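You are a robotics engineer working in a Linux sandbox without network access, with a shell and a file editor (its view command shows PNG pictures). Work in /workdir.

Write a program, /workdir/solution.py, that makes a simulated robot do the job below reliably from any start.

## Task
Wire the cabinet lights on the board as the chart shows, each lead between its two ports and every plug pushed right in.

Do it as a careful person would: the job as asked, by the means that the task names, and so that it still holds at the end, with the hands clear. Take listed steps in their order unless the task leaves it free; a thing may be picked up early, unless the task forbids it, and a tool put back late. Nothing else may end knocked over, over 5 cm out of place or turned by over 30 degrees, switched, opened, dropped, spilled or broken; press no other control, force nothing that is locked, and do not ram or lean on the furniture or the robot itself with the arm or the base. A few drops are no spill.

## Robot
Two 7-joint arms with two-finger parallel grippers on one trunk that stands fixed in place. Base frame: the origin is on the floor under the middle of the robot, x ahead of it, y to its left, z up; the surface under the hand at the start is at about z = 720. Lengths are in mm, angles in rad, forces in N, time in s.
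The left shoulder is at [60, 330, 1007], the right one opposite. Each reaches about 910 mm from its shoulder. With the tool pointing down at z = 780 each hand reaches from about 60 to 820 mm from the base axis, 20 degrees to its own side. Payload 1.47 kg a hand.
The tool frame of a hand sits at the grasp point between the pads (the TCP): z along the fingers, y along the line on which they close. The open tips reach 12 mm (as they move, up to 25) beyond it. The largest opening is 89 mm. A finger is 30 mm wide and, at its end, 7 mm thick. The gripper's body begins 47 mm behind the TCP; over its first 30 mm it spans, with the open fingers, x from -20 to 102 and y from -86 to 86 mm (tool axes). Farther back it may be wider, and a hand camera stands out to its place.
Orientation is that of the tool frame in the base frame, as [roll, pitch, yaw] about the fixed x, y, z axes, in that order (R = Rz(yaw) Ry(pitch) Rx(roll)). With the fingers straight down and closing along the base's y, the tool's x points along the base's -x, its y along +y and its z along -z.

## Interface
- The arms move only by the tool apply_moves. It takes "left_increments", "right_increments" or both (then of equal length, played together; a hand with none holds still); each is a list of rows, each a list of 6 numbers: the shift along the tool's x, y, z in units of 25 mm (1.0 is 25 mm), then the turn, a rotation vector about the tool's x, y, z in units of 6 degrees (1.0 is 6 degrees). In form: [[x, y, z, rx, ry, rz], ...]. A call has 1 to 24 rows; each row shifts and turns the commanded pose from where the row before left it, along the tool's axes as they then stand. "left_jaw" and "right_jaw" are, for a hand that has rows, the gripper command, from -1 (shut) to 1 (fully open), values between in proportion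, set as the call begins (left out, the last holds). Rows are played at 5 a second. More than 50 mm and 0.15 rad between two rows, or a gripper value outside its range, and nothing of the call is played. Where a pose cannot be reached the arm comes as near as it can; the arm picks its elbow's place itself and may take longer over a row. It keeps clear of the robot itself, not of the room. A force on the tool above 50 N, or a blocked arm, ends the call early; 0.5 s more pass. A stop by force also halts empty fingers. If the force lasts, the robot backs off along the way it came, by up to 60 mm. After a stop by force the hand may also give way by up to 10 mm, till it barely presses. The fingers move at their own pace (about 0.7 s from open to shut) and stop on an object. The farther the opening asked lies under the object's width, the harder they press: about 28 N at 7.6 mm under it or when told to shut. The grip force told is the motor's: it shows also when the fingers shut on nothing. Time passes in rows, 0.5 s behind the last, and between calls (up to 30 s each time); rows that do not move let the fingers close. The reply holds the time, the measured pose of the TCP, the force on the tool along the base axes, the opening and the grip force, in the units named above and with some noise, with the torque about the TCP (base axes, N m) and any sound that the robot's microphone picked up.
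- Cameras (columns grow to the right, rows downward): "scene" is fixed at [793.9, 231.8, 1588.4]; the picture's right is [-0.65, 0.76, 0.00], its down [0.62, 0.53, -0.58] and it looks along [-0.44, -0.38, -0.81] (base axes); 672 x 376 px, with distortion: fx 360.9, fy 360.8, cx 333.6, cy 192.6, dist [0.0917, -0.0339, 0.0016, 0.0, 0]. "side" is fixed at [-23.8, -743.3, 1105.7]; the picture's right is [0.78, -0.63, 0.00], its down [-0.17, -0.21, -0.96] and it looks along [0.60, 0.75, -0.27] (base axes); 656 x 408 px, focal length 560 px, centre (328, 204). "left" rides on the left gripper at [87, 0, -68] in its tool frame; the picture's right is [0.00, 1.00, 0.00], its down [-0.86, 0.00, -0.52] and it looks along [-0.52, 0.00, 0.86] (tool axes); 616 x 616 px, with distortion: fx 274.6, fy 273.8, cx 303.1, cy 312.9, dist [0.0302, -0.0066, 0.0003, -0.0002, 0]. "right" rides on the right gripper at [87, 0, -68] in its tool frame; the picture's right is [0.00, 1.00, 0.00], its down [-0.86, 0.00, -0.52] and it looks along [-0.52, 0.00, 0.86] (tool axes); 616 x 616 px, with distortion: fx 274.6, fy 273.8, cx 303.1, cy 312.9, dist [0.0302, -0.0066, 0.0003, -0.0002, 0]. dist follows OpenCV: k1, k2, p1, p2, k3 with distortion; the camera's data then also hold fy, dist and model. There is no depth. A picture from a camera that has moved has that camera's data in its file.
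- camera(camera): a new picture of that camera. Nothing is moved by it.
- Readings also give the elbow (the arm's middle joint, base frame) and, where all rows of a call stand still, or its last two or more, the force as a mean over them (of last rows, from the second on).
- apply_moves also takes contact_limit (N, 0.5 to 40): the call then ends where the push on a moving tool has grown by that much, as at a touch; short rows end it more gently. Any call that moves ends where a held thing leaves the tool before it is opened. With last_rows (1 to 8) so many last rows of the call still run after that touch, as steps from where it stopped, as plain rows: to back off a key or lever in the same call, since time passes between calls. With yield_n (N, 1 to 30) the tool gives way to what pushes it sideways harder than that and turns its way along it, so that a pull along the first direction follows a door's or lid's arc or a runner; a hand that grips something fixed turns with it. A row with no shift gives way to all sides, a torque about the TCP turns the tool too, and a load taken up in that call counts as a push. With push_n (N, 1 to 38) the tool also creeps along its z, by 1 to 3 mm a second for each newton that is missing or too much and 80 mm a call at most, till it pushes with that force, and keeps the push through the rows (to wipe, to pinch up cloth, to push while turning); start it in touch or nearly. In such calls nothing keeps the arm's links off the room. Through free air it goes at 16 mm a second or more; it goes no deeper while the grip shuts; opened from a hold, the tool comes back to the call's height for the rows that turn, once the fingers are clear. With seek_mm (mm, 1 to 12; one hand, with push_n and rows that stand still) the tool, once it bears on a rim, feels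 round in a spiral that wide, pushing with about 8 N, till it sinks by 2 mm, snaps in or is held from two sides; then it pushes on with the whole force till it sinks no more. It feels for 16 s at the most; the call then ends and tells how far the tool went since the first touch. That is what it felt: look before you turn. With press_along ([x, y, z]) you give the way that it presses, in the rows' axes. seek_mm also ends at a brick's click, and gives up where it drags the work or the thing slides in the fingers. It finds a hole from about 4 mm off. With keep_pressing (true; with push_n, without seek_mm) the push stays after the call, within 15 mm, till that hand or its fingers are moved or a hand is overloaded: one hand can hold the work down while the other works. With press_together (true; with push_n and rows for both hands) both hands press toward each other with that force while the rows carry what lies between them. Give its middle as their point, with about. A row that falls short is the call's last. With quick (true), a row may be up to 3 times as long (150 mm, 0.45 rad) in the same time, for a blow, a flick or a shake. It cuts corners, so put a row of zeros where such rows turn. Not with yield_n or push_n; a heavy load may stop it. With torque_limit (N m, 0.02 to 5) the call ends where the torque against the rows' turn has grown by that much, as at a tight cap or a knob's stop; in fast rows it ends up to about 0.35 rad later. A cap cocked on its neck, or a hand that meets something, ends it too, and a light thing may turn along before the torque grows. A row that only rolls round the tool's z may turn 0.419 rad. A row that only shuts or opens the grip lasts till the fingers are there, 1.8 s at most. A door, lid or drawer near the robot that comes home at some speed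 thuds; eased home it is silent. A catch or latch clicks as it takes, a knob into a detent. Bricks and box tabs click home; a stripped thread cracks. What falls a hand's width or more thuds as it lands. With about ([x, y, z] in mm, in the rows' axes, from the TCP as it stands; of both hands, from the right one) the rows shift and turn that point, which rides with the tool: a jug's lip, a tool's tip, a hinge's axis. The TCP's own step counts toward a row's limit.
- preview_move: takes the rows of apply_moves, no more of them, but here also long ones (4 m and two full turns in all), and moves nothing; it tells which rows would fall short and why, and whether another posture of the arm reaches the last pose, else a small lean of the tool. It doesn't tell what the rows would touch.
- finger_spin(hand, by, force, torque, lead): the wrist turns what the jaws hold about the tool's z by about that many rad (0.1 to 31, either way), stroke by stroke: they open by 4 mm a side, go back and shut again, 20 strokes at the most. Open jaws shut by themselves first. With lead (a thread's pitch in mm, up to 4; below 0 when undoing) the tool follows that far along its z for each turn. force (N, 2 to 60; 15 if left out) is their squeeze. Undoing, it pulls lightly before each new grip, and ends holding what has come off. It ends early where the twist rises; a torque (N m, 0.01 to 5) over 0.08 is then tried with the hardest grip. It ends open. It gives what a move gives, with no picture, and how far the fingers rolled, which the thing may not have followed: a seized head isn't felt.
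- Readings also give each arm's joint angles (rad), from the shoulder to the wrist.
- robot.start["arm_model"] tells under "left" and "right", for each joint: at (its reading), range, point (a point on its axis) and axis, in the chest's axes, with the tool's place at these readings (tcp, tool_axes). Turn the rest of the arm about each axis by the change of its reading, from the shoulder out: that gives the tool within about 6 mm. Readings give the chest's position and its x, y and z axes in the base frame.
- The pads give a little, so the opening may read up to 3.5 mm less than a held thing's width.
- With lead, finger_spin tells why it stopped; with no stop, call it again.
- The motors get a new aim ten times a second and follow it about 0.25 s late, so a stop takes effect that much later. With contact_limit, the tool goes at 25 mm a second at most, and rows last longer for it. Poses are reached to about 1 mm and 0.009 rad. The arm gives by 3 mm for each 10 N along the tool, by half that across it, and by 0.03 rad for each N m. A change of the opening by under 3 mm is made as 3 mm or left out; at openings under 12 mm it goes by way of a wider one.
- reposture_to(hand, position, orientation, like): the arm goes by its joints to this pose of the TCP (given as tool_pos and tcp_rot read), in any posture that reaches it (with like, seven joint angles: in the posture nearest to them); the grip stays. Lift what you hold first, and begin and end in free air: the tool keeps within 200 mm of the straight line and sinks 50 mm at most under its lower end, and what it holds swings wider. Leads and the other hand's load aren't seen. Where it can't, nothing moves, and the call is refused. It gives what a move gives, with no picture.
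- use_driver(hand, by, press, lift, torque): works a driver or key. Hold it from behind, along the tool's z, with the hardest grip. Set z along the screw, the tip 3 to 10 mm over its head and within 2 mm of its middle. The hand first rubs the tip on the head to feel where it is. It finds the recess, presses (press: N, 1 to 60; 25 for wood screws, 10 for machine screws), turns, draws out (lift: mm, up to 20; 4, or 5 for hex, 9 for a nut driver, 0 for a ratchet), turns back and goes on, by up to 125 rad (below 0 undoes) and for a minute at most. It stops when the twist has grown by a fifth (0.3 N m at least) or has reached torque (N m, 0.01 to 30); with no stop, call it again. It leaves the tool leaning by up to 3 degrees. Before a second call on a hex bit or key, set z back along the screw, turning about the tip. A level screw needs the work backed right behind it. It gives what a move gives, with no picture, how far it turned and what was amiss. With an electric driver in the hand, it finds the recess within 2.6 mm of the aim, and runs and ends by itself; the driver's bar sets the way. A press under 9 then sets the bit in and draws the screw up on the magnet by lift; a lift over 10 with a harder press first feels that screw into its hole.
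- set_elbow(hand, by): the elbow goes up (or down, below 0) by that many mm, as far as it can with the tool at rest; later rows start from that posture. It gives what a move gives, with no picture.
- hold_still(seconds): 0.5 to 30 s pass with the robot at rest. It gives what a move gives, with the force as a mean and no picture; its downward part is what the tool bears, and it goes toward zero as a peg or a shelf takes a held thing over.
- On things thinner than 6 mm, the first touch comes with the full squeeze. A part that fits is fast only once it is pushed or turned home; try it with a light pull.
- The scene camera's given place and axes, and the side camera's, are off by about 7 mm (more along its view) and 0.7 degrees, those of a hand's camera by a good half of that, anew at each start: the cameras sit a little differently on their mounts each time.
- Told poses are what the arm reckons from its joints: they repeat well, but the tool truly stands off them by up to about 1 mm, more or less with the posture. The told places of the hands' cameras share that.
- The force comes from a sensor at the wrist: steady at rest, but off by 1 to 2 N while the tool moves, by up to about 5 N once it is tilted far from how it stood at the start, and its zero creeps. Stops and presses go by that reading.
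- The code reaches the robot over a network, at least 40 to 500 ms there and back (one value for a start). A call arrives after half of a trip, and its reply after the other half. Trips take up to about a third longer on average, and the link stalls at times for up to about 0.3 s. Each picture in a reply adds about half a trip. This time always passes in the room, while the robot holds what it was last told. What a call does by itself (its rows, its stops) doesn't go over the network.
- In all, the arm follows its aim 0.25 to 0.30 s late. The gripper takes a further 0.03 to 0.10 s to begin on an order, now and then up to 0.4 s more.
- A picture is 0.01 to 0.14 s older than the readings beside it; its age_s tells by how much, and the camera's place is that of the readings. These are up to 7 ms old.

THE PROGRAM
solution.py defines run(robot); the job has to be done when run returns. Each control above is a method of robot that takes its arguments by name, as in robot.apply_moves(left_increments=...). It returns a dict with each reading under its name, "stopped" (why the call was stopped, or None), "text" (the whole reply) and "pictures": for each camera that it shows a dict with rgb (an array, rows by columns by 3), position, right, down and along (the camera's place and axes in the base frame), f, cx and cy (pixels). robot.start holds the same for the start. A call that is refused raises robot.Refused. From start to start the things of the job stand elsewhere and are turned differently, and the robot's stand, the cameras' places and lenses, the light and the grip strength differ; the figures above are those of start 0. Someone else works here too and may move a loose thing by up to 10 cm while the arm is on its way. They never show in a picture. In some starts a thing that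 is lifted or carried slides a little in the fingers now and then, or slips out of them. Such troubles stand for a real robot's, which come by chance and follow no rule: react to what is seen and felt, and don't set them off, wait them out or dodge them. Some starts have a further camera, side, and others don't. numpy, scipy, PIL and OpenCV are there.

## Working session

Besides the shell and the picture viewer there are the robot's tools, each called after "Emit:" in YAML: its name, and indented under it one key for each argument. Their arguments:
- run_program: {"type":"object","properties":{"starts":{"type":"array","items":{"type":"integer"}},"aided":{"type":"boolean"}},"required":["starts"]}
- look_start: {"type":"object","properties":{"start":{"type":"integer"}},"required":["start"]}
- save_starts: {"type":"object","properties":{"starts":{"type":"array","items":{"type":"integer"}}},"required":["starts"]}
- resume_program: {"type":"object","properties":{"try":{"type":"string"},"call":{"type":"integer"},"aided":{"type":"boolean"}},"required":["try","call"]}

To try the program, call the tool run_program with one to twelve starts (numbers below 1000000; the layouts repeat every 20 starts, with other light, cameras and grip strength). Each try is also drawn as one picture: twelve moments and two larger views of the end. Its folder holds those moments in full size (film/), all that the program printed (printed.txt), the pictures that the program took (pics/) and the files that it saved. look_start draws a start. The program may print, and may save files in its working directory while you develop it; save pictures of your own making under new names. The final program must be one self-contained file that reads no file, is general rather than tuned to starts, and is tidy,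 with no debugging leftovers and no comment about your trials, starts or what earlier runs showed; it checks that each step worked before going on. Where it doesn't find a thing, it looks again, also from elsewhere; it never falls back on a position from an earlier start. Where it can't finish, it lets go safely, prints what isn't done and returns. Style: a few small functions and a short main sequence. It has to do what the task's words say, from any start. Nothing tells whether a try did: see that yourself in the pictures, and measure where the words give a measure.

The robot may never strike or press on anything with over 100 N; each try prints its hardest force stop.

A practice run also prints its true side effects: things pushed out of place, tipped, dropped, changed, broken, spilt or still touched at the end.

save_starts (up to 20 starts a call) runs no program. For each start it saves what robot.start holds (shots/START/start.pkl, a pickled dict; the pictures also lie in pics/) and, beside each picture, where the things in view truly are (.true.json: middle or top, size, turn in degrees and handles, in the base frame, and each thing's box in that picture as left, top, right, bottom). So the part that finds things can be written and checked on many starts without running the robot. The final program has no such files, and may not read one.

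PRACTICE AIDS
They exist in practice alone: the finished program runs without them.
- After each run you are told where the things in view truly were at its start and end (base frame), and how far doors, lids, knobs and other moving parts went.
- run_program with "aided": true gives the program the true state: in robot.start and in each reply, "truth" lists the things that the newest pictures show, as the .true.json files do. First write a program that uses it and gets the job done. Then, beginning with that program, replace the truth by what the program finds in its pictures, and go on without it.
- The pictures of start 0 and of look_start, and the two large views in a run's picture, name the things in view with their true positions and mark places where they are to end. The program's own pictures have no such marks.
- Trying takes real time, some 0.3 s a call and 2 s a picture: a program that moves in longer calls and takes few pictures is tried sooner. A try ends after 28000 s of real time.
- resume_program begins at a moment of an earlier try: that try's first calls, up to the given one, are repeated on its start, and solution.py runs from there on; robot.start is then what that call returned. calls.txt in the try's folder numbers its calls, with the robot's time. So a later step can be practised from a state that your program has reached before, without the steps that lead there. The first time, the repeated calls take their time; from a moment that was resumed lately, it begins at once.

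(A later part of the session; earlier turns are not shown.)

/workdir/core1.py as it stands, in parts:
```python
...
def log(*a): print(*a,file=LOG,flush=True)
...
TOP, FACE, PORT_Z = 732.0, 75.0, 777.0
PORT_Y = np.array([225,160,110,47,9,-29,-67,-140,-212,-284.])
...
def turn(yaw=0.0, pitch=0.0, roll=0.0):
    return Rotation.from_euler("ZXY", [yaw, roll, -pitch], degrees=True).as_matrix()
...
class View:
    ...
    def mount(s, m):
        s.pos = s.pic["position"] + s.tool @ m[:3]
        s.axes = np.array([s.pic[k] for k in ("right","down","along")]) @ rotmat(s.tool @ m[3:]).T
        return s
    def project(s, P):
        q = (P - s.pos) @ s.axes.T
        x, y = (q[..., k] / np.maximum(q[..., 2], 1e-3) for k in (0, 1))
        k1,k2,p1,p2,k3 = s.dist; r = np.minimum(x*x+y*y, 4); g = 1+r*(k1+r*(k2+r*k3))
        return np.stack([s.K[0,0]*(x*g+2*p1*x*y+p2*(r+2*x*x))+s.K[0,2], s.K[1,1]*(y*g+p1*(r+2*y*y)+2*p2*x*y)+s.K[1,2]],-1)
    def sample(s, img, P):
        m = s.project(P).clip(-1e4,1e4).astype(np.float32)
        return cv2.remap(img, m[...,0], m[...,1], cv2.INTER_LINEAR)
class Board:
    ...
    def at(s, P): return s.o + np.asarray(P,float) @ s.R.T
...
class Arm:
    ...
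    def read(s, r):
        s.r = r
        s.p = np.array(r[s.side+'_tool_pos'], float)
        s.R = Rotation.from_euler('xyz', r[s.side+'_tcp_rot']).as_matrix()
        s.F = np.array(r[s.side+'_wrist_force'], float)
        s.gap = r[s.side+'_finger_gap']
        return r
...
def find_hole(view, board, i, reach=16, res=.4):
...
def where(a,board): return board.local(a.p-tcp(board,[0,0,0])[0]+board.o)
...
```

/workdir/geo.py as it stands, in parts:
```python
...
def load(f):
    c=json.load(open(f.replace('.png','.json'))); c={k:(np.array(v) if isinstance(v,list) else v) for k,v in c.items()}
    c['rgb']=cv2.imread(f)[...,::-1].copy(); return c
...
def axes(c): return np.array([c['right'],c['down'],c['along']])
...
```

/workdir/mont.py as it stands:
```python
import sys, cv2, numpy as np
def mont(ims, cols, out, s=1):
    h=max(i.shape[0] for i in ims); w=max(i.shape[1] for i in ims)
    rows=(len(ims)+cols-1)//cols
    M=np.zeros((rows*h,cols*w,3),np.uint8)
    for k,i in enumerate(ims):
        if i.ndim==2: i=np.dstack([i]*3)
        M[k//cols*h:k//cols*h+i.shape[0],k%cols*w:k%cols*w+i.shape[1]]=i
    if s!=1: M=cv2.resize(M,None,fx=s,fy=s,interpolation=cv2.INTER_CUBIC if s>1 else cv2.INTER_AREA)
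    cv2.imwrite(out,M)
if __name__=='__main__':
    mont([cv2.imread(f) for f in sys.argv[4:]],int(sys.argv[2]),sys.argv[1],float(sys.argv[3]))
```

```bash
cd /workdir && mkdir -p ds && cat > mkds.py <<'E'
import pickle,glob,numpy as np,os
os.chdir('ds'); exec(open('../core1.py').read()); os.chdir('..')
out=[]
for s in (0,2,6,7,10,11):
    D=pickle.load(open(f'runs/003_start{s}/data.pkl','rb')); T=D['T']
    b=[t for t in T if t['name']=='lighting board'][0]
    board=Board(*b['centre'][:2],b['yaw']+90)
    views=[(int(d['side']=='right'),View(d['cam'],d['R'])) for d in D['data'] if d['tag']=='survey']
    x=np.r_[np.zeros(12),board.o[:2],board.yaw,0]
    for reach in (18,5):
        obs=[(k,v,[(i,uv) for i in range(10) for uv in [find_hole(v,board,i,reach)] if uv is not None]) for k,v in views]
        def res(x):
            b=Board(*x[12:15]); r=[x[:12]/np.array([10,10,10,.02,.02,.02]*2),[x[15]/1]]
            for k,v,hs in obs:
                v.mount(x[6*k:6*k+6])
                r+=[v.project(b.at([FACE,PORT_Y[i],PORT_Z+x[15]]))-uv for i,uv in hs]
            return np.concatenate(r)
        sol=least_squares(res,x,loss='cauchy',f_scale=1,x_scale='jac'); x=sol.x; res(x); board=Board(*x[12:15])
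    print(s,x,np.median(abs(sol.fun)))
    for d in D['data']:
        if d['tag'] in('survey','high'):
            k=int(d['side']=='right')
            out.append(dict(side=d['side'],tag=d['tag'],p=d['p'],R=d['R'],gap=d['gap'],m=x[6*k:6*k+6],pic=d['cam'],T=T,board=tuple(x[12:15]),run=f'3/{s}'))
for r in ['005_start0','006_start0','006_start1','006_start10']:
    for d in pickle.load(open(f'runs/{r}/data.pkl','rb')): d['run']=r; out.append(d)
pickle.dump(out,open('ds/a.pkl','wb')); print(len(out))
E
python mkds.py
cat > t9.py <<'E'
import pickle,glob,numpy as np,os
os.chdir('ds'); exec(open('../core1.py').read()); os.chdir('..')
D=pickle.load(open('ds/a.pkl','rb'))
S={k:[] for k in 'red yellow black green blue wood'.split()}
for d in D:
    if d['tag'] in('held','before','pushed','pulled'): continue
    v=View(d['pic'],d['R']).mount(d['m']); b=Board(*d['board'])
    g=b.at(np.stack(np.meshgrid(np.arange(-140,70,2.),np.arange(-320,320,2.),[TOP],indexing='ij'),-1)[:,:,0])
    uv=v.project(g); ok=(uv.min(-1)>2)&(uv[...,0]<613)&(uv[...,1]<330)
    if ok.sum()<2000: continue
    px=v.sample(v.rgb,g)[ok].astype(float); wood=np.median(px,0)
    S['wood'].append(px[::20]/wood)
    for t in d['T']:
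        if 'plug' in t['name'] and t['centre'][2]<745:
            P=np.array(t['centre'])+np.stack(np.meshgrid(np.arange(-9,10,2.),np.arange(-3.5,4,1.),[0],indexing='ij'),-1)[:,:,0]@turn(t['yaw']+90).T
            uv=v.project(P)
            if uv.min()>2 and uv[...,0].max()<613 and uv[...,1].max()<335: S[t['name'].split()[0]].append(v.sample(v.rgb,P).reshape(-1,3)/wood)
import matplotlib; matplotlib.use('Agg'); import matplotlib.pyplot as plt
f,ax=plt.subplots(1,2,figsize=(15,7))
for k,c in zip(['wood','red','yellow','black','green','blue'],['orange','r','y','k','g','b']):
    X=np.concatenate(S[k]); X=X[np.random.permutation(len(X))[:5000]]; ch=X/X.sum(1,keepdims=True)
    ax[0].plot(ch[:,0]-ch[:,1],ch[:,2],'.',color=c,ms=1); ax[1].plot(ch[:,2],X.mean(1),'.',color=c,ms=1)
    print(k,np.percentile(np.c_[ch,X.mean(1)]*100,[5,50,95],axis=0).T.ravel())
ax[0].grid();ax[1].grid();plt.tight_layout();plt.savefig('v/a.png',dpi=80)
E
python t9.py
```

```text
0 [  9.   -0.3  -5.9   0.    0.    0.   -0.3  -4.3  -2.9  -0.   -0.    0.  469.3 -68.1   1.   -0.1] 0.21050200469852598
2 [  1.6  -1.8  -0.2   0.   -0.    0.   -1.2  -3.2  -6.4  -0.   -0.    0.  440.5  86.4   0.8   0.1] 0.20495616332300415
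6 [  1.5   2.5  -5.4   0.   -0.    0.   -4.1  -1.3   0.4  -0.    0.   -0.  633.1  52.9  -2.1  -0.3] 0.20135330225940606
7 [ -4.7   1.7  11.4  -0.    0.    0.   -0.6  -1.9   1.2   0.   -0.    0.  535.   69.7  -3.1   0.5] 0.19432358605960307
10 [   1.9    1.8    5.3    0.    -0.    -0.     2.7    2.9   -2.8    0.    -0.     0.   434.5 -109.5   -3.6   -0.2] 0.22759385612107508
11 [ -2.8   0.2  -0.2   0.    0.   -0.    2.6  -1.2  -4.8   0.   -0.    0.  645.3  94.2   0.8   0.3] 0.22025676480683387
234Traceback (most recent call last):
  File "/workdir/t9.py", line 18, in <module>
    import matplotlib; matplotlib.use('Agg'); import matplotlib.pyplot as plt
    ^^^^^^^^^^^^^^^^^
ModuleNotFoundError: No module named 'matplotlib'
```

```bash
cd /workdir && python - <<'E'
s=open('t9.py').read()
s=s[:s.index('import matplotlib')]+'''
im=np.full((600,1200,3),255,np.uint8)
for k,c in zip(['wood','red','yellow','black','green','blue'],[(0,128,255),(0,0,255),(0,200,200),(0,0,0),(0,160,0),(255,0,0)]):
    X=np.concatenate(S[k]); X=X[np.random.permutation(len(X))[:8000]]; ch=X/X.sum(1,keepdims=True)
    im[(599-ch[:,2]*599).astype(int),(300+(ch[:,0]-ch[:,1])*299).astype(int)]=c
    im[(599-X.mean(1).clip(0,1.5)*399).astype(int),(600+ch[:,2]*599).astype(int)]=c
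    print(k,np.percentile(np.c_[ch,X.mean(1)]*100,[2,50,98],axis=0).T.ravel())
cv2.imwrite('v/a.png',im)
'''
open('t9.py','w').write(s)
E
python t9.py
```

```text
wood [ 17.4  33.2  43.2  24.8  33.2  44.3  22.6  33.6  45.1  34.4  99.4 130.1]
red [ 40.6  54.   63.7  18.1  20.2  24.4  17.8  26.   35.   33.9  57.8 100.9]
yellow [ 36.   43.5  49.9  38.1  42.8  45.5   5.2  13.6  25.8  58.5  93.4 128.9]
black [23.6 25.5 30.6 29.3 30.5 32.7 37.2 43.9 46.8 16.5 38.5 75.5]
green [15.2 17.7 20.7 40.4 47.6 52.3 30.  35.1 39.4 32.  63.6 93.7]
blue [ 10.5  12.9  16.5  23.3  24.5  26.2  57.3  62.6  65.9  51.1  88.2 111.3]
```

View /workdir/v/a.png

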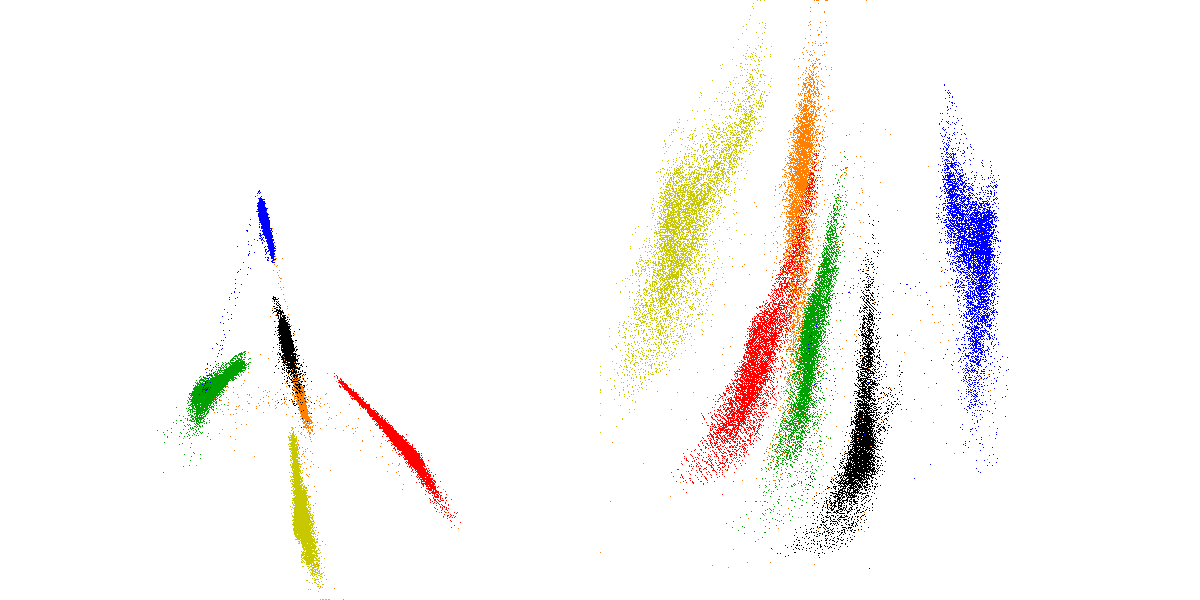

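```bash
cd /workdir && mkdir -p src && cat > src/vision.py <<'E'
"""Wires the cabinet lights: one hand plugs each lead in while the other holds the board."""
from itertools import product

import cv2
import numpy as np
from scipy import ndimage
from scipy.optimize import least_squares
from scipy.spatial.transform import Rotation

# The board's own frame: origin under its middle, x towards the ports, y to the left (mm).
NEAR, FACE, END = -145.0, 75.0, 330.0
WOOD_Z, LYING_Z, PORT_Z = 732.0, 738.3, 777.0
PORTS = {"DRIVER OUT": 225, "DIMMER IN": 160, "DIMMER OUT": 110, "SPLITTER IN": 47,
         "SPLITTER 1": 9, "SPLITTER 2": -29, "SPLITTER 3": -67,
         "LIGHT A": -140, "LIGHT B": -212, "LIGHT C": -284}

# Shares of red, green and blue in a picture that is balanced on the board's wood.
TINTS = {"wood": (.335, .333, .332), "red": (.53, .205, .265), "yellow": (.42, .42, .16),
         "black": (.255, .305, .44), "green": (.185, .47, .345), "blue": (.13, .245, .625)}

# A plug's body, strain relief and cord: from, to (along it, from its shoulder) and radius.
PLUG_PARTS = ((-28, 0, 6.2), (-33, -28, 4.1), (-38, -33, 3.4), (-46, -38, 2.0))

DOWN = np.diag([-1.0, 1.0, -1.0])


def turn(yaw=0.0, pitch=0.0, roll=0.0):
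    """Degrees; pitch swings hanging fingers forward, roll swings them to the left."""
    return Rotation.from_euler("ZXY", [yaw, roll, -pitch], degrees=True).as_matrix()


def grid(xs, ys, zs):
    return np.stack(np.meshgrid(xs, ys, zs, indexing="ij"), -1).squeeze()


class Frame:
    """An upright frame, of the board or of a plug (origin at its shoulder, x along its pin)."""

    def __init__(self, x, y, z, yaw):
        self.origin, self.yaw, self.axes = np.array([x, y, z]), yaw, turn(yaw)

    def at(self, points):
        return self.origin + np.asarray(points, float) @ self.axes.T

    def local(self, points):
        return (points - self.origin) @ self.axes


class View:
    """A hand camera's picture; mount is the camera's error of place and turn in the tool."""

    def __init__(self, picture, tool, mount):
        self.picture, self.tool, self.rgb = picture, tool, picture["rgb"]
        self.remount(mount)

    def remount(self, mount):
        error = Rotation.from_rotvec(self.tool @ mount[3:]).as_matrix()
        self.eye = self.picture["position"] + self.tool @ mount[:3]
        self.axes = np.array([self.picture[k] for k in ("right", "down", "along")]) @ error.T

    def project(self, points):
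        pic, seen = self.picture, (points - self.eye) @ self.axes.T
        x, y = (seen[..., k] / np.maximum(seen[..., 2], 1e-3) for k in (0, 1))
        k1, k2, p1, p2, k3 = pic.get("dist", np.zeros(5))
        r = np.minimum(x * x + y * y, 4)
        gain = 1 + r * (k1 + r * (k2 + r * k3))
        u = x * gain + 2 * p1 * x * y + p2 * (r + 2 * x * x)
        v = y * gain + 2 * p2 * x * y + p1 * (r + 2 * y * y)
        return np.stack([pic["f"] * u + pic["cx"], pic.get("fy", pic["f"]) * v + pic["cy"]], -1)

    def sample(self, image, points):
        """The image's values where a grid of points appears in it, zero outside."""
        pixels = self.project(points).clip(-1e4, 1e4).astype(np.float32)
        return cv2.remap(image.astype(np.float32), pixels, None, cv2.INTER_LINEAR)


def find_board(views, step=3.0):
    """The board's rough frame, from its bare wood, or None."""
    points = grid(np.arange(0, 1000, step), np.arange(-750, 750, step), WOOD_Z)
    votes = 0
    for view in views:
        hue, sat, val = cv2.split(cv2.cvtColor(cv2.GaussianBlur(view.rgb, (0, 0), 1), cv2.COLOR_RGB2HSV))
        wood = (hue >= 13) & (hue <= 27) & (sat > 70) & (val > 70)
        votes = votes + view.sample(np.where(wood, 1, -1), points)
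    patch, best, board = grid(np.arange(-90, 91) * step, np.arange(-130, 131) * step, 0), 0.55, None
    for yaw in range(-20, 21):
        x, y, _ = np.moveaxis(patch @ turn(yaw), -1, 0)
        shape = (x > NEAR) & (x < FACE) & (abs(y) < END)
        match = cv2.filter2D(votes.clip(-1, 1), -1, shape / shape.sum(), borderType=cv2.BORDER_CONSTANT)
        if match.max() > best:
            best, board = match.max(), Frame(*points.reshape(-1, 3)[match.argmax(), :2], 0, yaw)
    return board


def find_hole(view, board, port, reach, step=0.4):
    """The pixel of a port's dark hole, sought within reach of where it should be, or None."""
    span = np.arange(-reach - 8, reach + 8.1, step)
    points = board.at(grid(FACE, PORTS[port] + span, PORT_Z + span))
    sight, pixels = board.at([FACE, PORTS[port], PORT_Z]) - view.eye, view.project(points)
    if pixels.min() < 3 or pixels.max() > len(view.rgb) - 4 or sight @ board.axes[:, 0] < 0.3 * np.linalg.norm(sight):
        return None
    face = view.sample(np.log(view.rgb.mean(2) + 10), points)
    y, z = np.meshgrid(*[np.arange(-17, 18) * step] * 2)
    radius, angle = np.hypot(y, z), np.arctan2(y, z)
    masks = [radius < 2.8] + [(abs(radius - 5.25) < 0.95) & (np.cos(angle - k * np.pi / 4) > 0.9) for k in range(8)]
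    middle, *rim = [cv2.filter2D(face, -1, mask / mask.sum()) for mask in masks]
    y, z = np.meshgrid(span, span, indexing="ij")
    score = np.where(np.hypot(y, z) < reach, np.min(rim, 0) - middle - np.ptp(rim, axis=0) / 2, -1)
    peak = np.unravel_index(score.argmax(), score.shape)
    if score[peak] < 0.03:
        return None
    light, centre = np.mean(rim, 0)[peak], (y[peak], z[peak])
    dark = np.clip(2 * (light - face) / (light - middle[peak]) - 0.5, 0, 1)
    for _ in range(3):
        weights = dark * (np.hypot(y - centre[0], z - centre[1]) < 5) + 1e-9
        centre = np.average(y, weights=weights), np.average(z, weights=weights)
    return view.project(board.at([FACE, PORTS[port] + centre[0], PORT_Z + centre[1]]))


def tint_map(view, board, colour):
    """How much each pixel looks like this one of TINTS, from 0 to 1."""
    spots = board.at(grid(np.arange(NEAR, FACE, 4), np.arange(-END, END, 4), WOOD_Z))
    wood = view.sample(view.rgb, spots).reshape(-1, 3)
    wood = wood[(wood[:, 0] > 1.3 * wood[:, 2]) & (wood[:, 0] > 60)]
    if len(wood) < 100:
        return np.zeros(view.rgb.shape[:2])
    balanced = cv2.GaussianBlur(view.rgb + np.float32(1), (0, 0), 0.7) / np.median(wood, 0)
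    shares = balanced / balanced.sum(2, keepdims=True)
    unlike = {name: np.linalg.norm(shares - tint, axis=2) for name, tint in TINTS.items()}
    unlike["black"] += 0.5 * np.clip(balanced.mean(2) - 0.65, 0, None)
    own = unlike.pop(colour)
    return np.clip(0.5 + (np.min(list(unlike.values()), 0) - own) / 0.1, 0, 1)


def silhouette(eye, points):
    """How far a plug hides points that are level with its axis; all in the plug's frame."""
    dx, dy, dz = np.moveaxis(points - eye, -1, 0)
    across = np.hypot(dy, dz)
    off = abs(points[..., 1] * dz) / across
    along = points[..., 0] - points[..., 1] * dx * dy / across ** 2
    outside = []
    for start, end, radius in PLUG_PARTS:
        chord = np.sqrt(np.clip(radius ** 2 - off ** 2, 0, None)) * abs(dx) / across
        outside.append(np.max([off - radius, start - along - chord, along - chord - end], 0))
    return 0.5 - 0.5 * np.tanh(np.min(outside, 0))


def fit_plug(view, tint, guess):
    """The plug's frame near a guess, and how well its outline agrees with the picture (up to 1)."""
    points = guess.at(grid(np.arange(-46, 11, 0.8), np.arange(-14, 14.1, 0.8), 0))
    seen = view.sample(tint, points)

    def misfit(pose):
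        plug = Frame(pose[0], pose[1], guess.origin[2], pose[2])
        return (silhouette(plug.local(view.eye), plug.local(points)) - seen).ravel()

    fit = least_squares(misfit, [*guess.origin[:2], guess.yaw], max_nfev=25)
    area = np.sum((fit.fun + seen.ravel()) ** 2) + 1
    return Frame(*fit.x[:2], guess.origin[2], fit.x[2]), 1 - 2 * fit.cost / area


def find_plugs(view, board, colour, seated, step=1.5):
    """The plugs of a colour that lie on or beside the board, as (frame, agreement)."""
    tint = tint_map(view, board, colour)
    for port in seated:
        body = view.project(board.at(grid([FACE - 40, FACE], PORTS[port] + np.array([-7, 7]), [PORT_Z - 7, PORT_Z + 7])))
        cv2.fillConvexPoly(tint, cv2.convexHull(body.reshape(-1, 2).clip(-1e4, 1e4).astype(np.int32)), 0)
    points = board.at(grid(np.arange(NEAR - 90, FACE + 15, step), np.arange(-END - 110, END + 110, step), LYING_Z))
    flat, yaws, scores = view.sample(tint, points), np.arange(-180, 180, 10), []
    patch = grid(*[np.arange(-24, 25) * step] * 2, 0)
    for yaw in yaws:
        u, v, _ = np.moveaxis(patch @ turn(yaw), -1, 0)
        body, tail = (abs(u) < 13) & (abs(v) < 5.5), (abs(u + 23) < 8) & (abs(v) < 2.5)
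        around = (abs(u + 2) < 28) & (abs(v) < 14) & ((abs(v) > 8.5) | (u > 18))
        kernel = 0.8 * body / body.sum() + 0.2 * tail / tail.sum() - around / around.sum()
        scores.append(cv2.filter2D(flat, -1, kernel))
    best, plugs = np.max(scores, 0), []
    peaks = (best > 0.55) & (best == ndimage.maximum_filter(best, 11))
    for i, j in np.argwhere(peaks)[np.argsort(-best[peaks])[:5]]:
        yaw = board.yaw + yaws[np.argmax([score[i, j] for score in scores])]
        guesses = [Frame(*points[i, j] + turn(way) @ [14, 0, 0], way) for way in (yaw, yaw % 360 - 180)]
        plugs.append(max((fit_plug(view, tint, guess) for guess in guesses), key=lambda fit: fit[1]))
    return plugs
E
cat > t10.py <<'E'
import pickle,sys,time
exec(open('src/vision.py').read())
np.set_printoptions(precision=1,suppress=True,linewidth=200)
D=pickle.load(open(sys.argv[1],'rb')); res=[]; t0=time.time(); n=0
for i,d in list(enumerate(D))[::int(sys.argv[2])]:
    if d['tag'] in('held','before','pushed','pulled'): continue
    v=View(d['pic'],d['R'],d['m']); b=Frame(d['board'][0],d['board'][1],0,d['board'][2])
    tb=[t for t in d['T'] if t['name']=='lighting board']
    if tb and np.hypot(*(np.array(tb[0]['centre'][:2])-b.origin[:2]))>4: b=Frame(*tb[0]['centre'][:2],0,tb[0]['yaw']+90)
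    for col in TINTS:
        if col=='wood': continue
        T=[t for t in d['T'] if t['name']==col+' plug']
        seated=[p for p in PORTS for t in T if np.linalg.norm(b.local(np.array(t['centre']))-[60,PORTS[p],777])<12]
        F=find_plugs(v,b,col,seated); n+=1
        L=[t for t in T if t['centre'][2]<745]
        used=set()
        for t in L:
            c=np.array(t['centre']); uv=v.project(c)
            m=[(k,f,s) for k,(f,s) in enumerate(F) if np.linalg.norm(f.at([-15,0,0])-c)<8]
            if m:
                k,f,s=max(m,key=lambda q:q[2]); used|={q[0] for q in m}
                res.append((i,col,'hit',s,*f.local(c)[:2],(f.yaw-t['yaw']-90+180)%360-180,np.linalg.norm(c-v.eye),*uv,d['tag']))
            elif uv.min()>30 and uv[0]<586 and uv[1]<330: res.append((i,col,'miss',0,0,0,0,np.linalg.norm(c-v.eye),*uv,d['tag']))
        for k,(f,s) in enumerate(F):
            if k not in used: res.append((i,col,'false',s,*b.local(f.origin)[:2],f.yaw,0,*v.project(f.origin),d['tag']))
print((time.time()-t0)/n)
pickle.dump(res,open('ds/res.pkl','wb'))
for col in list(TINTS)[1:]:
    H=np.array([r[3:7] for r in res if r[1]==col and r[2]=='hit'])
    print(col,len(H),'score%',np.percentile(H[:,0]*100,[0,5,50]),'u',np.percentile(H[:,1],[0,5,50,95,100]),'v',np.percentile(H[:,2],[0,50,100]),'yaw',np.percentile(H[:,3],[0,5,50,95,100]))
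for r in res:
    if r[2]=='miss' or r[2]=='false' and r[3]>.45 or r[2]=='hit' and (r[3]<.7 or abs(r[6])>10): print(*[round(x,2) if isinstance(x,float) else x for x in r])
E
python t10.py ds/a.pkl 2
```

```text
0.3167807936668396
red 40 score% [74.4 86.2 93.8] u [-14.7 -14.3 -13.  -11.5 -10.9] v [-1.4  0.2  2.8] yaw [-2.  -1.2  0.3  8.2 20. ]
yellow 84 score% [39.9 87.2 94.4] u [-15.6 -14.7 -13.5 -12.2 -10.6] v [-1.7 -0.   6.3] yaw [-3.9 -3.2 -0.   2.7 26. ]
black 108 score% [54.8 73.3 79.6] u [-23.  -21.5 -16.9 -14.  -12.1] v [-2.3 -0.4  2.3] yaw [-173.7   -4.     0.1  175.   179.7]
green 112 score% [50.3 93.1 95.9] u [-16.9 -15.2 -13.8 -12.5 -10.9] v [-2.4 -0.4  6.8] yaw [-15.1  -1.9  -0.1   0.7  42.7]
blue 93 score% [53.1 88.5 94.8] u [-20.2 -15.8 -13.8 -12.7 -10.9] v [-6.1 -0.3  5.6] yaw [-47.9  -1.5  -0.2   0.5 125.9]
0 black false 0.78 102.38 348.34 47.31 0 606.34 317.84 survey
4 black false 0.87 87.47 -116.02 -84.64 0 8.62 309.66 survey
4 black false 0.85 108.5 335.57 37.36 0 596.72 318.51 survey
4 black false 0.95 85.73 -115.45 -81.47 0 7.06 308.67 survey
6 blue hit 0.84 -14.89 -1.65 -39.01 434.85 9.05 156.88 survey
6 blue false 0.58 80.48 -360.54 -64.05 0 14.79 198.72 survey
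6 blue false 0.87 48.01 -322.5 -37.78 0 13.5 175.17 survey
6 blue false 0.82 91.56 -387.73 -49.26 0 8.04 203.41 survey
8 yellow false 0.51 39.74 195.59 39.87 0 603.0 251.63 survey
10 red false 0.65 -199.26 300.66 130.9 0 307.15 65.92 high
10 black hit 0.81 -21.11 -0.21 174.66 411.84 33.34 346.03 high
10 black false 0.68 71.23 345.76 19.16 0 343.56 376.4 high
12 red false 0.57 55.77 -423.06 106.6 0 72.01 368.14 survey
12 red false 0.73 65.57 -351.11 4.81 0 126.23 351.8 survey
14 black false 0.52 96.39 -199.01 -79.44 0 202.64 313.81 survey
16 blue false 0.76 70.45 -419.17 -49.61 0 100.34 207.39 survey
18 black false 0.45 111.95 -330.61 -0.42 0 164.93 316.16 survey
18 green false 0.45 40.44 -22.53 46.89 0 606.41 238.61 survey
26 black false 0.92 89.96 -114.07 -81.37 0 9.6 303.07 survey
28 blue hit 0.71 -20.18 5.6 125.94 428.94 3.15 145.04 survey
28 blue false 0.79 69.24 -342.46 117.58 0 12.07 182.34 survey
28 blue false 0.86 85.66 -373.21 -55.03 0 6.88 192.0 survey
32 red false 0.48 -201.91 291.48 112.39 0 295.46 41.75 high
32 black hit 0.78 -22.65 -0.18 175.82 360.34 101.31 342.72 high
32 black hit 0.78 -22.98 0.0 174.14 405.65 32.56 342.64 high
32 black false 0.82 50.74 10.49 -5.16 0 38.77 359.74 high
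32 black false 0.82 51.35 81.33 -4.03 0 105.77 360.14 high
34 red false 0.66 59.12 -450.57 -82.99 0 57.35 371.66 survey
34 red false 0.5 3.8 -353.56 118.74 0 52.37 309.74 survey
34 black false 0.67 99.63 -352.4 -60.0 0 152.76 363.96 survey
34 blue false 0.78 80.88 -402.88 -52.67 0 105.15 368.84 survey
36 black false 0.66 97.88 -285.44 -74.12 0 99.78 309.55 survey
36 black false 0.5 95.75 -291.11 -79.6 0 92.15 307.2 survey
38 red false 0.52 39.96 -353.49 112.96 0 134.18 182.79 survey
38 black false 0.47 97.31 -348.96 -66.51 0 163.83 243.34 survey
38 blue false 0.77 67.19 -420.9 -51.66 0 95.65 198.58 survey
40 black false 0.45 84.0 -331.2 -170.97 0 148.66 286.42 survey
40 green hit 0.61 -11.96 4.16 29.34 262.21 609.36 216.32 survey
42 black false 0.56 96.3 -346.04 -73.7 0 87.08 250.54 survey
50 blue false 0.53 47.19 -331.08 -69.53 0 -4.98 162.35 survey
52 yellow false 0.46 39.52 195.49 41.8 0 605.32 238.57 survey
54 red false 0.46 -176.56 401.5 -73.8 0 453.9 89.39 high
54 red false 0.55 -208.58 460.59 83.21 0 570.34 18.25 high
54 black hit 0.78 -21.72 1.21 175.95 364.06 94.11 338.66 high
54 black hit 0.78 -22.36 1.19 174.19 410.0 24.79 339.61 high
54 black false 0.8 50.09 10.81 -7.81 0 32.66 356.68 high
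54 black false 0.81 50.8 81.74 -6.49 0 100.54 356.56 high
54 black false 0.89 111.38 264.33 -4.73 0 272.39 393.76 high
56 red false 0.47 18.6 -396.92 -84.89 0 31.56 341.43 survey
56 black false 0.75 81.35 -327.79 123.05 0 146.65 354.46 survey
56 blue false 0.78 98.11 -396.27 -58.48 0 116.03 381.2 survey
58 yellow hit 0.44 -10.58 6.31 25.98 313.26 616.28 246.67 survey
58 black false 0.65 96.35 -199.21 -84.74 0 179.56 300.58 survey
58 black false 0.79 98.41 -284.44 -79.14 0 65.35 294.95 survey
58 black false 0.67 96.35 -290.35 -84.67 0 56.23 291.9 survey
60 red false 0.45 54.29 -416.4 107.41 0 81.96 184.9 survey
60 red false 0.54 43.73 -402.47 -97.67 0 86.03 175.41 survey
60 red false 0.63 8.76 -369.77 71.79 0 89.87 133.7 survey
60 black false 0.53 94.9 -348.01 -76.54 0 156.41 242.33 survey
60 blue false 0.76 84.62 -415.94 -57.5 0 100.05 216.52 survey
62 black false 0.52 112.86 -329.19 -1.89 0 156.43 314.71 survey
62 green hit 0.5 -10.89 6.81 42.68 255.14 616.08 217.23 survey
64 black false 0.54 95.42 -346.24 -76.37 0 78.01 252.2 survey
70 red hit 0.86 -14.72 2.76 19.97 189.35 588.8 245.78 survey
70 green hit 0.84 -16.89 -0.69 -15.06 183.26 27.47 244.33 survey
70 green false 0.86 50.95 -32.29 -20.06 0 53.95 273.61 survey
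72 black false 0.54 97.18 -350.97 -63.22 0 4.38 204.33 survey
74 blue hit 0.7 -16.11 -1.42 -18.31 223.37 14.46 215.53 survey
76 red false 0.67 -202.81 319.79 -92.33 0 334.65 14.3 high
76 red false 0.57 -186.77 414.58 112.08 0 495.74 52.91 high
76 red false 0.54 -200.09 400.15 81.1 0 478.71 20.59 high
76 black hit 0.77 -19.95 0.8 175.31 350.23 80.1 345.08 high
76 black hit 0.62 -14.49 1.99 163.62 396.87 6.71 346.3 high
76 black false 0.54 -195.46 209.89 -79.98 0 138.26 31.03 high
76 black false 0.81 51.82 81.69 -7.9 0 87.06 364.98 high
76 black false 0.51 -194.57 200.08 73.09 0 121.1 32.95 high
78 red false 0.59 44.22 -383.41 97.07 0 80.07 351.51 survey
78 red false 0.69 67.27 -384.75 108.18 0 102.96 363.43 survey
78 black false 0.64 96.73 -355.16 -68.91 0 148.25 368.88 survey
80 black false 0.6 96.57 -196.81 -82.3 0 200.84 313.65 survey
80 black false 0.74 98.53 -285.96 -78.4 0 92.12 315.78 survey
82 red false 0.62 58.41 -421.41 106.96 0 88.01 192.39 survey
82 black false 0.46 97.08 -349.58 -71.07 0 161.91 246.35 survey
82 blue false 0.77 89.29 -416.47 -55.14 0 109.04 223.85 survey
84 black false 0.49 112.21 -330.57 -3.68 0 160.24 315.53 survey
86 black hit 0.75 -17.66 1.1 179.66 339.6 524.24 187.96 survey
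92 black hit 0.8 -19.2 1.07 173.4 167.51 125.76 255.78 survey
94 red false 0.57 60.82 -308.97 111.81 0 13.14 182.89 survey
98 red false 0.78 -206.21 307.46 -92.44 0 309.71 16.27 high
98 red false 0.46 -193.5 442.11 101.46 0 541.13 43.04 high
98 black hit 0.79 -22.7 0.78 175.77 357.97 87.38 345.51 high
100 red false 0.56 63.48 -353.76 96.37 0 118.46 354.18 survey
100 red false 0.7 -6.02 -394.25 -76.02 0 12.58 328.32 survey
100 red false 0.68 18.7 -422.46 -43.86 0 28.66 352.47 survey
100 black hit 0.55 -12.08 -1.01 -173.72 198.08 601.58 40.72 survey
100 blue false 0.86 99.53 -387.98 -65.15 0 129.56 379.66 survey
102 yellow hit 0.4 -13.69 4.8 -3.23 317.39 617.83 227.52 survey
102 black false 0.71 97.91 -285.15 -80.0 0 93.54 319.39 survey
102 black false 0.48 96.4 -201.71 -84.36 0 192.94 316.72 survey
102 black false 0.72 91.51 -350.03 -70.6 0 10.93 313.28 survey
104 red false 0.68 60.35 -423.06 114.69 0 86.22 201.21 survey
104 red false 0.79 65.6 -355.03 4.03 0 140.91 220.78 survey
104 blue false 0.78 85.99 -403.99 -55.65 0 114.08 229.52 survey
106 black false 0.56 112.02 -329.65 -3.68 0 160.51 319.31 survey
106 green hit 0.67 -12.95 2.19 23.12 256.2 602.79 224.11 survey
108 red false 0.81 42.87 -392.02 -93.08 0 5.45 211.23 survey
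108 red false 0.81 42.84 -399.55 -93.44 0 -2.66 211.18 survey
108 black false 0.53 96.19 -346.78 -78.84 0 84.53 260.02 survey
114 black false 0.66 84.33 -86.88 122.12 0 27.7 292.05 survey
116 blue false 0.6 85.54 -371.01 -66.78 0 -3.26 187.11 survey
120 red false 0.46 -194.15 379.84 84.0 0 439.76 49.77 high
120 black hit 0.8 -21.08 0.54 175.18 358.72 93.41 338.75 high
120 black hit 0.79 -21.0 0.22 174.16 404.59 22.86 338.37 high
120 black false 0.55 -154.65 191.53 -99.36 0 149.18 125.77 high
122 red false 0.54 -3.76 -357.73 86.22 0 43.68 310.04 survey
122 red false 0.65 53.38 -418.7 96.5 0 72.55 363.69 survey
122 red false 0.51 42.85 -390.43 110.29 0 78.33 350.51 survey
122 red false 0.47 40.91 -392.99 -86.72 0 74.73 350.26 survey
122 black false 0.61 98.64 -352.82 -60.36 0 153.38 367.12 survey
122 blue false 0.75 75.69 -402.62 -59.76 0 103.15 369.59 survey
126 black false 0.6 86.68 -318.2 105.25 0 183.49 246.99 survey
126 blue false 0.75 60.9 -421.94 -59.11 0 90.26 198.27 survey
128 green hit 0.64 -13.87 2.52 27.99 259.62 605.22 222.33 survey
138 black false 0.67 111.59 -335.62 -9.28 0 113.92 331.84 find blue
142 black false 0.62 88.59 -319.99 109.81 0 75.34 313.24 find green
154 black false 0.71 -151.99 -54.83 -88.05 0 7.7 31.62 find black
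154 black false 0.75 106.0 349.8 45.45 0 608.85 341.24 find black
160 black false 0.65 -149.48 -81.75 -84.81 0 128.57 18.83 find green
160 black false 0.68 -150.13 -95.06 -85.39 0 101.54 21.64 find green
160 black false 0.62 -148.59 -71.15 -84.14 0 150.59 17.71 find green
160 black false 0.73 -150.41 -142.97 -85.67 0 9.34 37.61 find green
160 green false 0.5 21.84 -238.04 158.15 0 63.53 321.4 find green
160 blue miss 0 0 0 0 341.31 59.13 326.31 find green
160 blue hit 0.53 -10.94 -6.1 -47.92 385.72 -0.24 333.16 find green
166 red false 0.65 -98.55 -429.24 -87.87 0 9.36 211.22 find blue
166 black false 0.69 -151.31 -133.49 102.65 0 483.24 29.86 find blue
166 black false 0.74 -151.28 -120.27 -87.05 0 511.91 24.9 find blue
166 black false 0.71 -151.23 -128.53 -86.51 0 493.9 28.22 find blue
166 black false 0.62 113.45 -324.01 16.46 0 242.17 386.96 find blue
166 green false 0.5 36.84 7.7 -144.25 0 591.39 306.1 find blue
172 black false 0.6 -153.39 37.47 105.01 0 63.55 42.15 find yellow
172 black false 0.84 32.83 368.09 14.87 0 589.64 287.78 find yellow
172 green false 0.45 21.14 -63.11 -182.39 0 86.94 326.16 find yellow
172 blue false 0.49 20.13 -21.28 -181.99 0 130.66 320.93 find yellow
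178 yellow false 0.64 57.92 6.83 -12.69 0 106.2 347.0 find yellow
178 yellow false 0.47 -25.15 41.37 163.05 0 88.25 268.78 find yellow
178 black false 0.77 -55.91 389.69 17.27 0 584.42 163.23 find yellow
178 black false 0.77 -149.85 80.06 -86.81 0 7.84 38.86 find yellow
178 black false 0.77 -150.39 82.89 -88.2 0 12.24 36.4 find yellow
178 green false 0.87 38.05 436.75 14.98 0 589.84 284.44 find yellow
178 blue false 0.49 21.98 -33.27 169.6 0 41.33 323.05 find yellow
184 yellow false 0.59 62.46 -2.46 -4.77 0 63.39 354.86 find red
184 yellow false 0.63 59.65 76.77 -5.31 0 139.67 348.21 find red
184 yellow false 0.45 -23.27 16.36 171.14 0 19.59 280.11 find red
184 black false 0.75 -152.47 143.37 101.79 0 74.85 39.2 find red
184 black false 0.81 -152.08 128.06 -89.45 0 45.97 43.64 find red
184 green false 0.83 -32.99 443.49 15.92 0 585.18 225.62 find red
190 red false 0.53 25.49 133.3 163.39 0 113.82 325.4 find red
190 yellow false 0.61 23.87 76.53 160.94 0 51.9 327.42 find red
190 yellow false 0.47 -34.62 81.12 -180.15 0 10.11 271.37 find red
190 black false 0.65 -155.31 202.61 104.62 0 68.19 46.61 find red
190 black false 0.61 -154.69 207.18 -93.7 0 77.76 47.58 find red
190 black false 0.56 -141.89 333.9 -176.24 0 329.73 60.34 find red
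190 black false 0.56 -135.27 333.88 -176.13 0 329.79 77.48 find red
196 yellow false 0.66 54.02 111.79 4.27 0 312.31 308.34 end
196 yellow false 0.61 53.85 38.14 3.3 0 257.87 310.48 end
196 black false 0.85 -114.17 375.46 19.74 0 596.37 149.3 end
196 black false 0.77 -152.98 -115.23 99.62 0 48.86 133.14 end
196 black false 0.7 -153.51 -21.36 -89.87 0 153.71 127.25 end
196 black false 0.74 -152.55 -102.03 98.21 0 63.88 133.01 end
196 black false 0.64 -152.78 17.03 -89.11 0 197.19 125.98 end
196 green false 0.89 -18.32 430.35 14.07 0 596.09 244.96 end
196 blue false 0.72 1.04 -260.01 133.96 0 11.74 286.69 end
204 black hit 0.71 -17.3 -0.43 174.19 313.59 17.11 269.27 find red
210 black false 0.69 111.81 -326.15 8.27 0 278.05 333.74 find blue
222 black false 0.68 110.61 -326.78 6.84 0 278.13 335.13 find blue
228 green false 0.85 -7.27 424.23 13.87 0 586.87 211.31 find red
```

```bash
cd /workdir && cat > t11.py <<'E'
import pickle,sys,time
from mont import mont
exec(open('src/vision.py').read())
D=pickle.load(open('ds/a.pkl','rb')); ims=[]
for i in eval(sys.argv[1]):
    d=D[i]; v=View(d['pic'],d['R'],d['m']); b=Frame(d['board'][0],d['board'][1],0,d['board'][2])
    t=min([t for t in d['T'] if t['name']==sys.argv[2]+' plug' and t['centre'][2]<745],key=lambda t:np.linalg.norm(t['centre']-v.eye))
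    g=Frame(*(np.array(t['centre'])+turn(t['yaw']+90)@[14,0,0]),t['yaw']+90)
    P=g.at(grid(np.arange(-60,25,.25),np.arange(-18,18,.25),0))
    tm=tint_map(v,b,sys.argv[2]); f,s=fit_plug(v,tm,g)
    S=silhouette(f.local(v.eye),f.local(P))
    ims+=[v.sample(v.rgb,P).astype(np.uint8)[...,::-1],(np.dstack([S,v.sample(tm,P),S])*255).astype(np.uint8)]
    print(i,round(s,2),end='; ')
mont(ims,10,'v/a.png')
E
python t11.py "[0,10,22,33,44,66,92,110,148,149]" black
```

```text
0 0.89; 10 0.8; 22 0.83; 33 0.81; 44 0.82; 66 0.83; 92 0.91; 110 0.85; 148 0.82; 149 0.86; 
```

View /workdir/v/a.png

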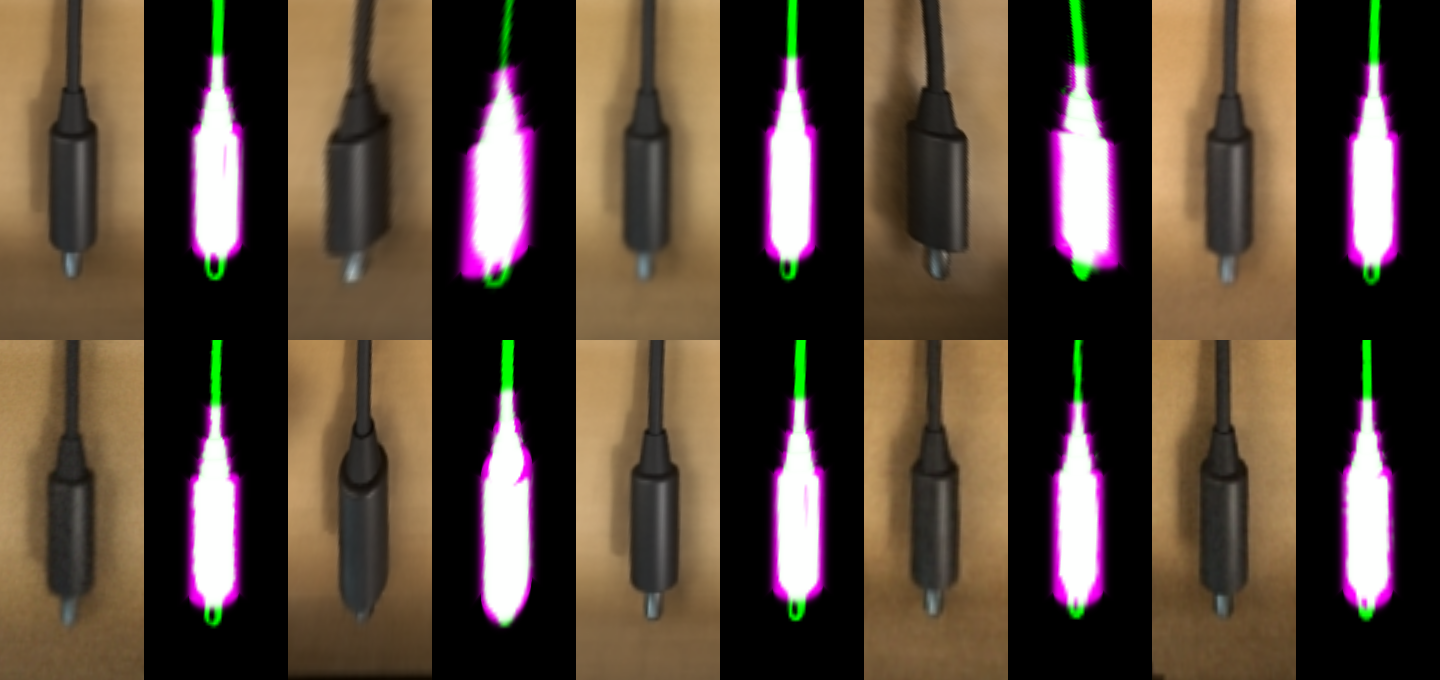

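```bash
cd /workdir && python - <<'E'
s=open('src/vision.py').read()
i=s.index('def tint_map')
s=s[:i]+'''def tint_maps(view, board):
    """For each of TINTS, how much each pixel looks like it, from 0 to 1."""
    spots = board.at(grid(np.arange(NEAR, FACE, 4), np.arange(-END, END, 4), WOOD_Z))
    wood = view.sample(view.rgb, spots).reshape(-1, 3)
    wood = wood[(wood[:, 0] > 1.3 * wood[:, 2]) & (wood[:, 0] > 60)]
    if len(wood) < 100:
        return {name: np.zeros(view.rgb.shape[:2]) for name in TINTS}
    balanced = cv2.GaussianBlur(view.rgb + np.float32(1), (0, 0), 0.7) / np.median(wood, 0)
    shares = balanced / balanced.sum(2, keepdims=True)
    unlike = {name: np.linalg.norm(shares - tint, axis=2) for name, tint in TINTS.items()}
    unlike["black"] += 0.5 * np.clip(balanced.mean(2) - 0.65, 0, None)
    first, second = np.sort(list(unlike.values()), 0)[:2]
    return {name: np.clip(0.5 + (first + second - 2 * own) / 0.1, 0, 1) for name, own in unlike.items()}


def outside_plug(eye, points):
    """How far points level with a plug's axis appear outside its outline; all in the plug's frame."""
    dx, dy, dz = np.moveaxis(points - eye, -1, 0)
    across = np.hypot(dy, dz)
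    off = abs(points[..., 1] * dz) / across
    along = points[..., 0] - points[..., 1] * dx * dy / across ** 2
    parts = []
    for start, end, radius in PLUG_PARTS:
        chord = np.sqrt(np.clip(radius ** 2 - off ** 2, 0, None)) * abs(dx) / across
        parts.append(np.max([off - radius, start - along - chord, along - chord - end], 0))
    return np.min(parts, 0)


def fit_plug(view, tint, guess):
    """The plug's frame near a guess, and how well its outline agrees with the picture (up to 1)."""
    points = guess.at(grid(np.arange(-46, 11, 0.8), np.arange(-14, 14.1, 0.8), 0))
    seen = view.sample(tint, points).ravel()

    def misfit(values):
        x, y, yaw, blur = values
        plug = Frame(x, y, guess.origin[2], yaw)
        outside = outside_plug(plug.local(view.eye), plug.local(points)).ravel()
        return 0.5 - 0.5 * np.tanh(outside - 1.5 * np.tanh(blur)) - seen

    fit = least_squares(misfit, [*guess.origin[:2], guess.yaw, 0], x_scale=[1, 1, 3, 0.3], ftol=1e-3, max_nfev=25)
    return Frame(*fit.x[:2], guess.origin[2], fit.x[2]), 1 - 2 * fit.cost / (np.sum((fit.fun + seen) ** 2) + 1)


def find_plugs(view, board, colour, seated, step=1.5):
    """The plugs of a colour that lie on the board, as (frame, agreement)."""
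    tints = tint_maps(view, board)
    for port in seated:
        box = board.at(grid([FACE - 38, FACE], PORTS[port] + np.array([-7, 7]), [PORT_Z - 7, PORT_Z + 7]))
        outline = cv2.convexHull(view.project(box).reshape(-1, 2).clip(-1e4, 1e4).astype(np.int32))
        cv2.fillConvexPoly(tints[colour], outline, 0)
    points = board.at(grid(np.arange(NEAR, FACE, step), np.arange(-END - 5, END + 5, step), LYING_Z))
    own, wood = view.sample(tints[colour], points), view.sample(tints["wood"], points)
    patch, yaws, scores = grid(*[np.arange(-24, 25) * step] * 2, 0), np.arange(-180, 180, 10), []
    for yaw in yaws:
        u, v, _ = np.moveaxis(patch @ turn(yaw), -1, 0)
        body = (abs(u) < 12) & (abs(v) < 4.5) | (abs(u + 21) < 9) & (abs(v) < 2)
        around = (abs(u + 2) < 28) & (abs(v) < 14) & ((abs(v) > 8.5) | (u > 18))
        scores.append(cv2.filter2D(own, -1, body / body.sum() - around / around.sum())
                      * np.minimum(1, 2.5 * cv2.filter2D(wood, -1, around / around.sum())))
    best, plugs = np.max(scores, 0), []
    peaks = (best > 0.6) & (best == ndimage.maximum_filter(best, 11))
    for i, j in np.argwhere(peaks)[np.argsort(-best[peaks])[:4]]:
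        yaw = yaws[np.argmax([score[i, j] for score in scores])]
        ways = board.yaw + np.array([yaw, yaw % 360 - 180])
        fits = [fit_plug(view, tints[colour], Frame(*points[i, j] + turn(way) @ [14, 0, 0], way)) for way in ways]
        plugs.append(max(fits, key=lambda fit: fit[1]))
    return [(plug, agreement) for plug, agreement in plugs if in_picture(view, plug.at([[-46, 0, 0], [8, 0, 0]]), 12)]


def in_picture(view, points, margin):
    pixels = view.project(points)
    return pixels.min() > margin and pixels.max() < len(view.rgb) - margin
'''
open('src/vision.py','w').write(s)
s=open('t10.py').read()
s=s.replace("r[3]>.45","r[3]>.6").replace("r[3]<.7 or","r[3]<.8 or").replace("uv.min()>30 and uv[0]<586","uv.min()>60 and uv[0]<556")
s=s.replace("for r in res:\n    if r[2]=='miss'","for r in res:\n    if r[2]=='miss'")
open('t10.py','w').write(s)
E
python t10.py ds/a.pkl 2 | head -50
```

```text
0.4217585932640802
red 32 score% [85.1 86.7 95.5] u [-14.5 -14.2 -13.1 -12.4 -12. ] v [-1.4 -0.   2.6] yaw [-3.7 -3.7  0.2  1.   1.4]
yellow 74 score% [85.6 89.9 95.5] u [-15.5 -14.7 -13.6 -12.5 -12.4] v [-1.7 -0.1  2.5] yaw [-4.2 -3.6  0.1  1.6  3.3]
black 100 score% [81.  84.5 91.1] u [-18.5 -17.  -15.4 -14.3 -13.5] v [-2.4 -0.4  2.6] yaw [-179.5   -2.7    0.1  179.3  179.9]
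green 98 score% [96.1 96.3 97. ] u [-15.7 -15.1 -14.  -12.8 -12.5] v [-2.  -0.5  1.3] yaw [-1.8 -0.9 -0.1  0.5  0.7]
blue 80 score% [93.8 95.  96.7] u [-15.8 -15.6 -13.9 -12.9 -12.5] v [-1.7 -0.2  1.2] yaw [-1.3 -1.1 -0.2  0.3  0.6]
4 red miss 0 0 0 0 204.51 550.16 261.83 survey
4 yellow miss 0 0 0 0 181.06 474.58 262.8 survey
10 black hit 0.94 -14.78 -1.34 179.33 411.84 33.34 346.03 high
12 green miss 0 0 0 0 185.37 508.05 94.66 survey
20 black hit 0.87 -15.88 0.79 179.81 309.18 442.49 188.97 survey
26 yellow miss 0 0 0 0 177.6 491.26 254.65 survey
26 green miss 0 0 0 0 192.7 68.87 252.11 survey
34 green miss 0 0 0 0 187.05 504.86 94.45 survey
46 black hit 0.88 -16.32 0.72 -179.11 201.72 210.6 251.03 survey
48 red miss 0 0 0 0 201.09 555.89 247.02 survey
48 yellow miss 0 0 0 0 177.6 477.63 247.77 survey
52 black hit 0.9 -14.87 1.15 179.44 197.56 436.37 220.49 survey
54 black hit 0.93 -14.72 0.17 179.85 364.06 94.11 338.66 high
54 black false 0.64 -9.54 340.08 -185.63 0 341.7 308.02 high
56 green miss 0 0 0 0 179.41 506.02 90.05 survey
66 black hit 0.88 -15.5 -2.35 -178.07 183.35 147.4 219.46 survey
68 yellow miss 0 0 0 0 178.37 554.84 86.99 survey
68 black hit 0.87 -15.66 -2.25 -178.36 183.06 203.65 249.66 survey
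74 black hit 0.91 -14.38 1.01 179.55 182.55 455.09 218.89 survey
76 black false 0.82 38.77 339.53 -3.76 0 339.37 353.33 high
78 green miss 0 0 0 0 180.33 512.49 85.81 survey
90 yellow miss 0 0 0 0 180.96 533.48 109.46 survey
92 yellow miss 0 0 0 0 168.11 487.64 254.85 survey
100 green miss 0 0 0 0 181.08 489.07 103.79 survey
112 yellow miss 0 0 0 0 187.69 529.95 104.69 survey
120 black hit 0.94 -15.51 -0.32 179.0 358.72 93.41 338.75 high
142 black hit 0.89 -15.8 1.22 179.29 253.13 478.49 252.33 find green
148 black hit 0.93 -16.52 -0.62 -179.45 224.09 301.13 273.72 find black
166 green false 0.61 74.26 27.05 30.6 0 592.85 335.31 find blue
178 yellow false 0.79 60.84 6.98 -10.06 0 108.01 349.07 find yellow
184 yellow false 0.74 64.45 -1.3 -1.23 0 65.74 356.16 find red
184 yellow false 0.8 63.22 76.31 -3.47 0 140.82 350.77 find red
190 red false 0.62 66.49 117.83 -9.23 0 118.79 356.75 find red
190 yellow false 0.69 66.2 59.3 -9.16 0 61.68 359.6 find red
190 black false 0.76 100.79 340.87 14.5 0 338.56 368.42 find red
196 red false 0.6 59.84 246.15 9.64 0 413.12 307.67 end
196 yellow false 0.81 57.74 38.32 3.61 0 258.44 312.74 end
196 yellow false 0.84 57.09 111.56 3.89 0 312.21 310.16 end
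216 black miss 0 0 0 0 268.7 110.18 267.35 find red
222 black false 0.74 95.06 -334.05 -4.83 0 269.14 322.84 find blue
```

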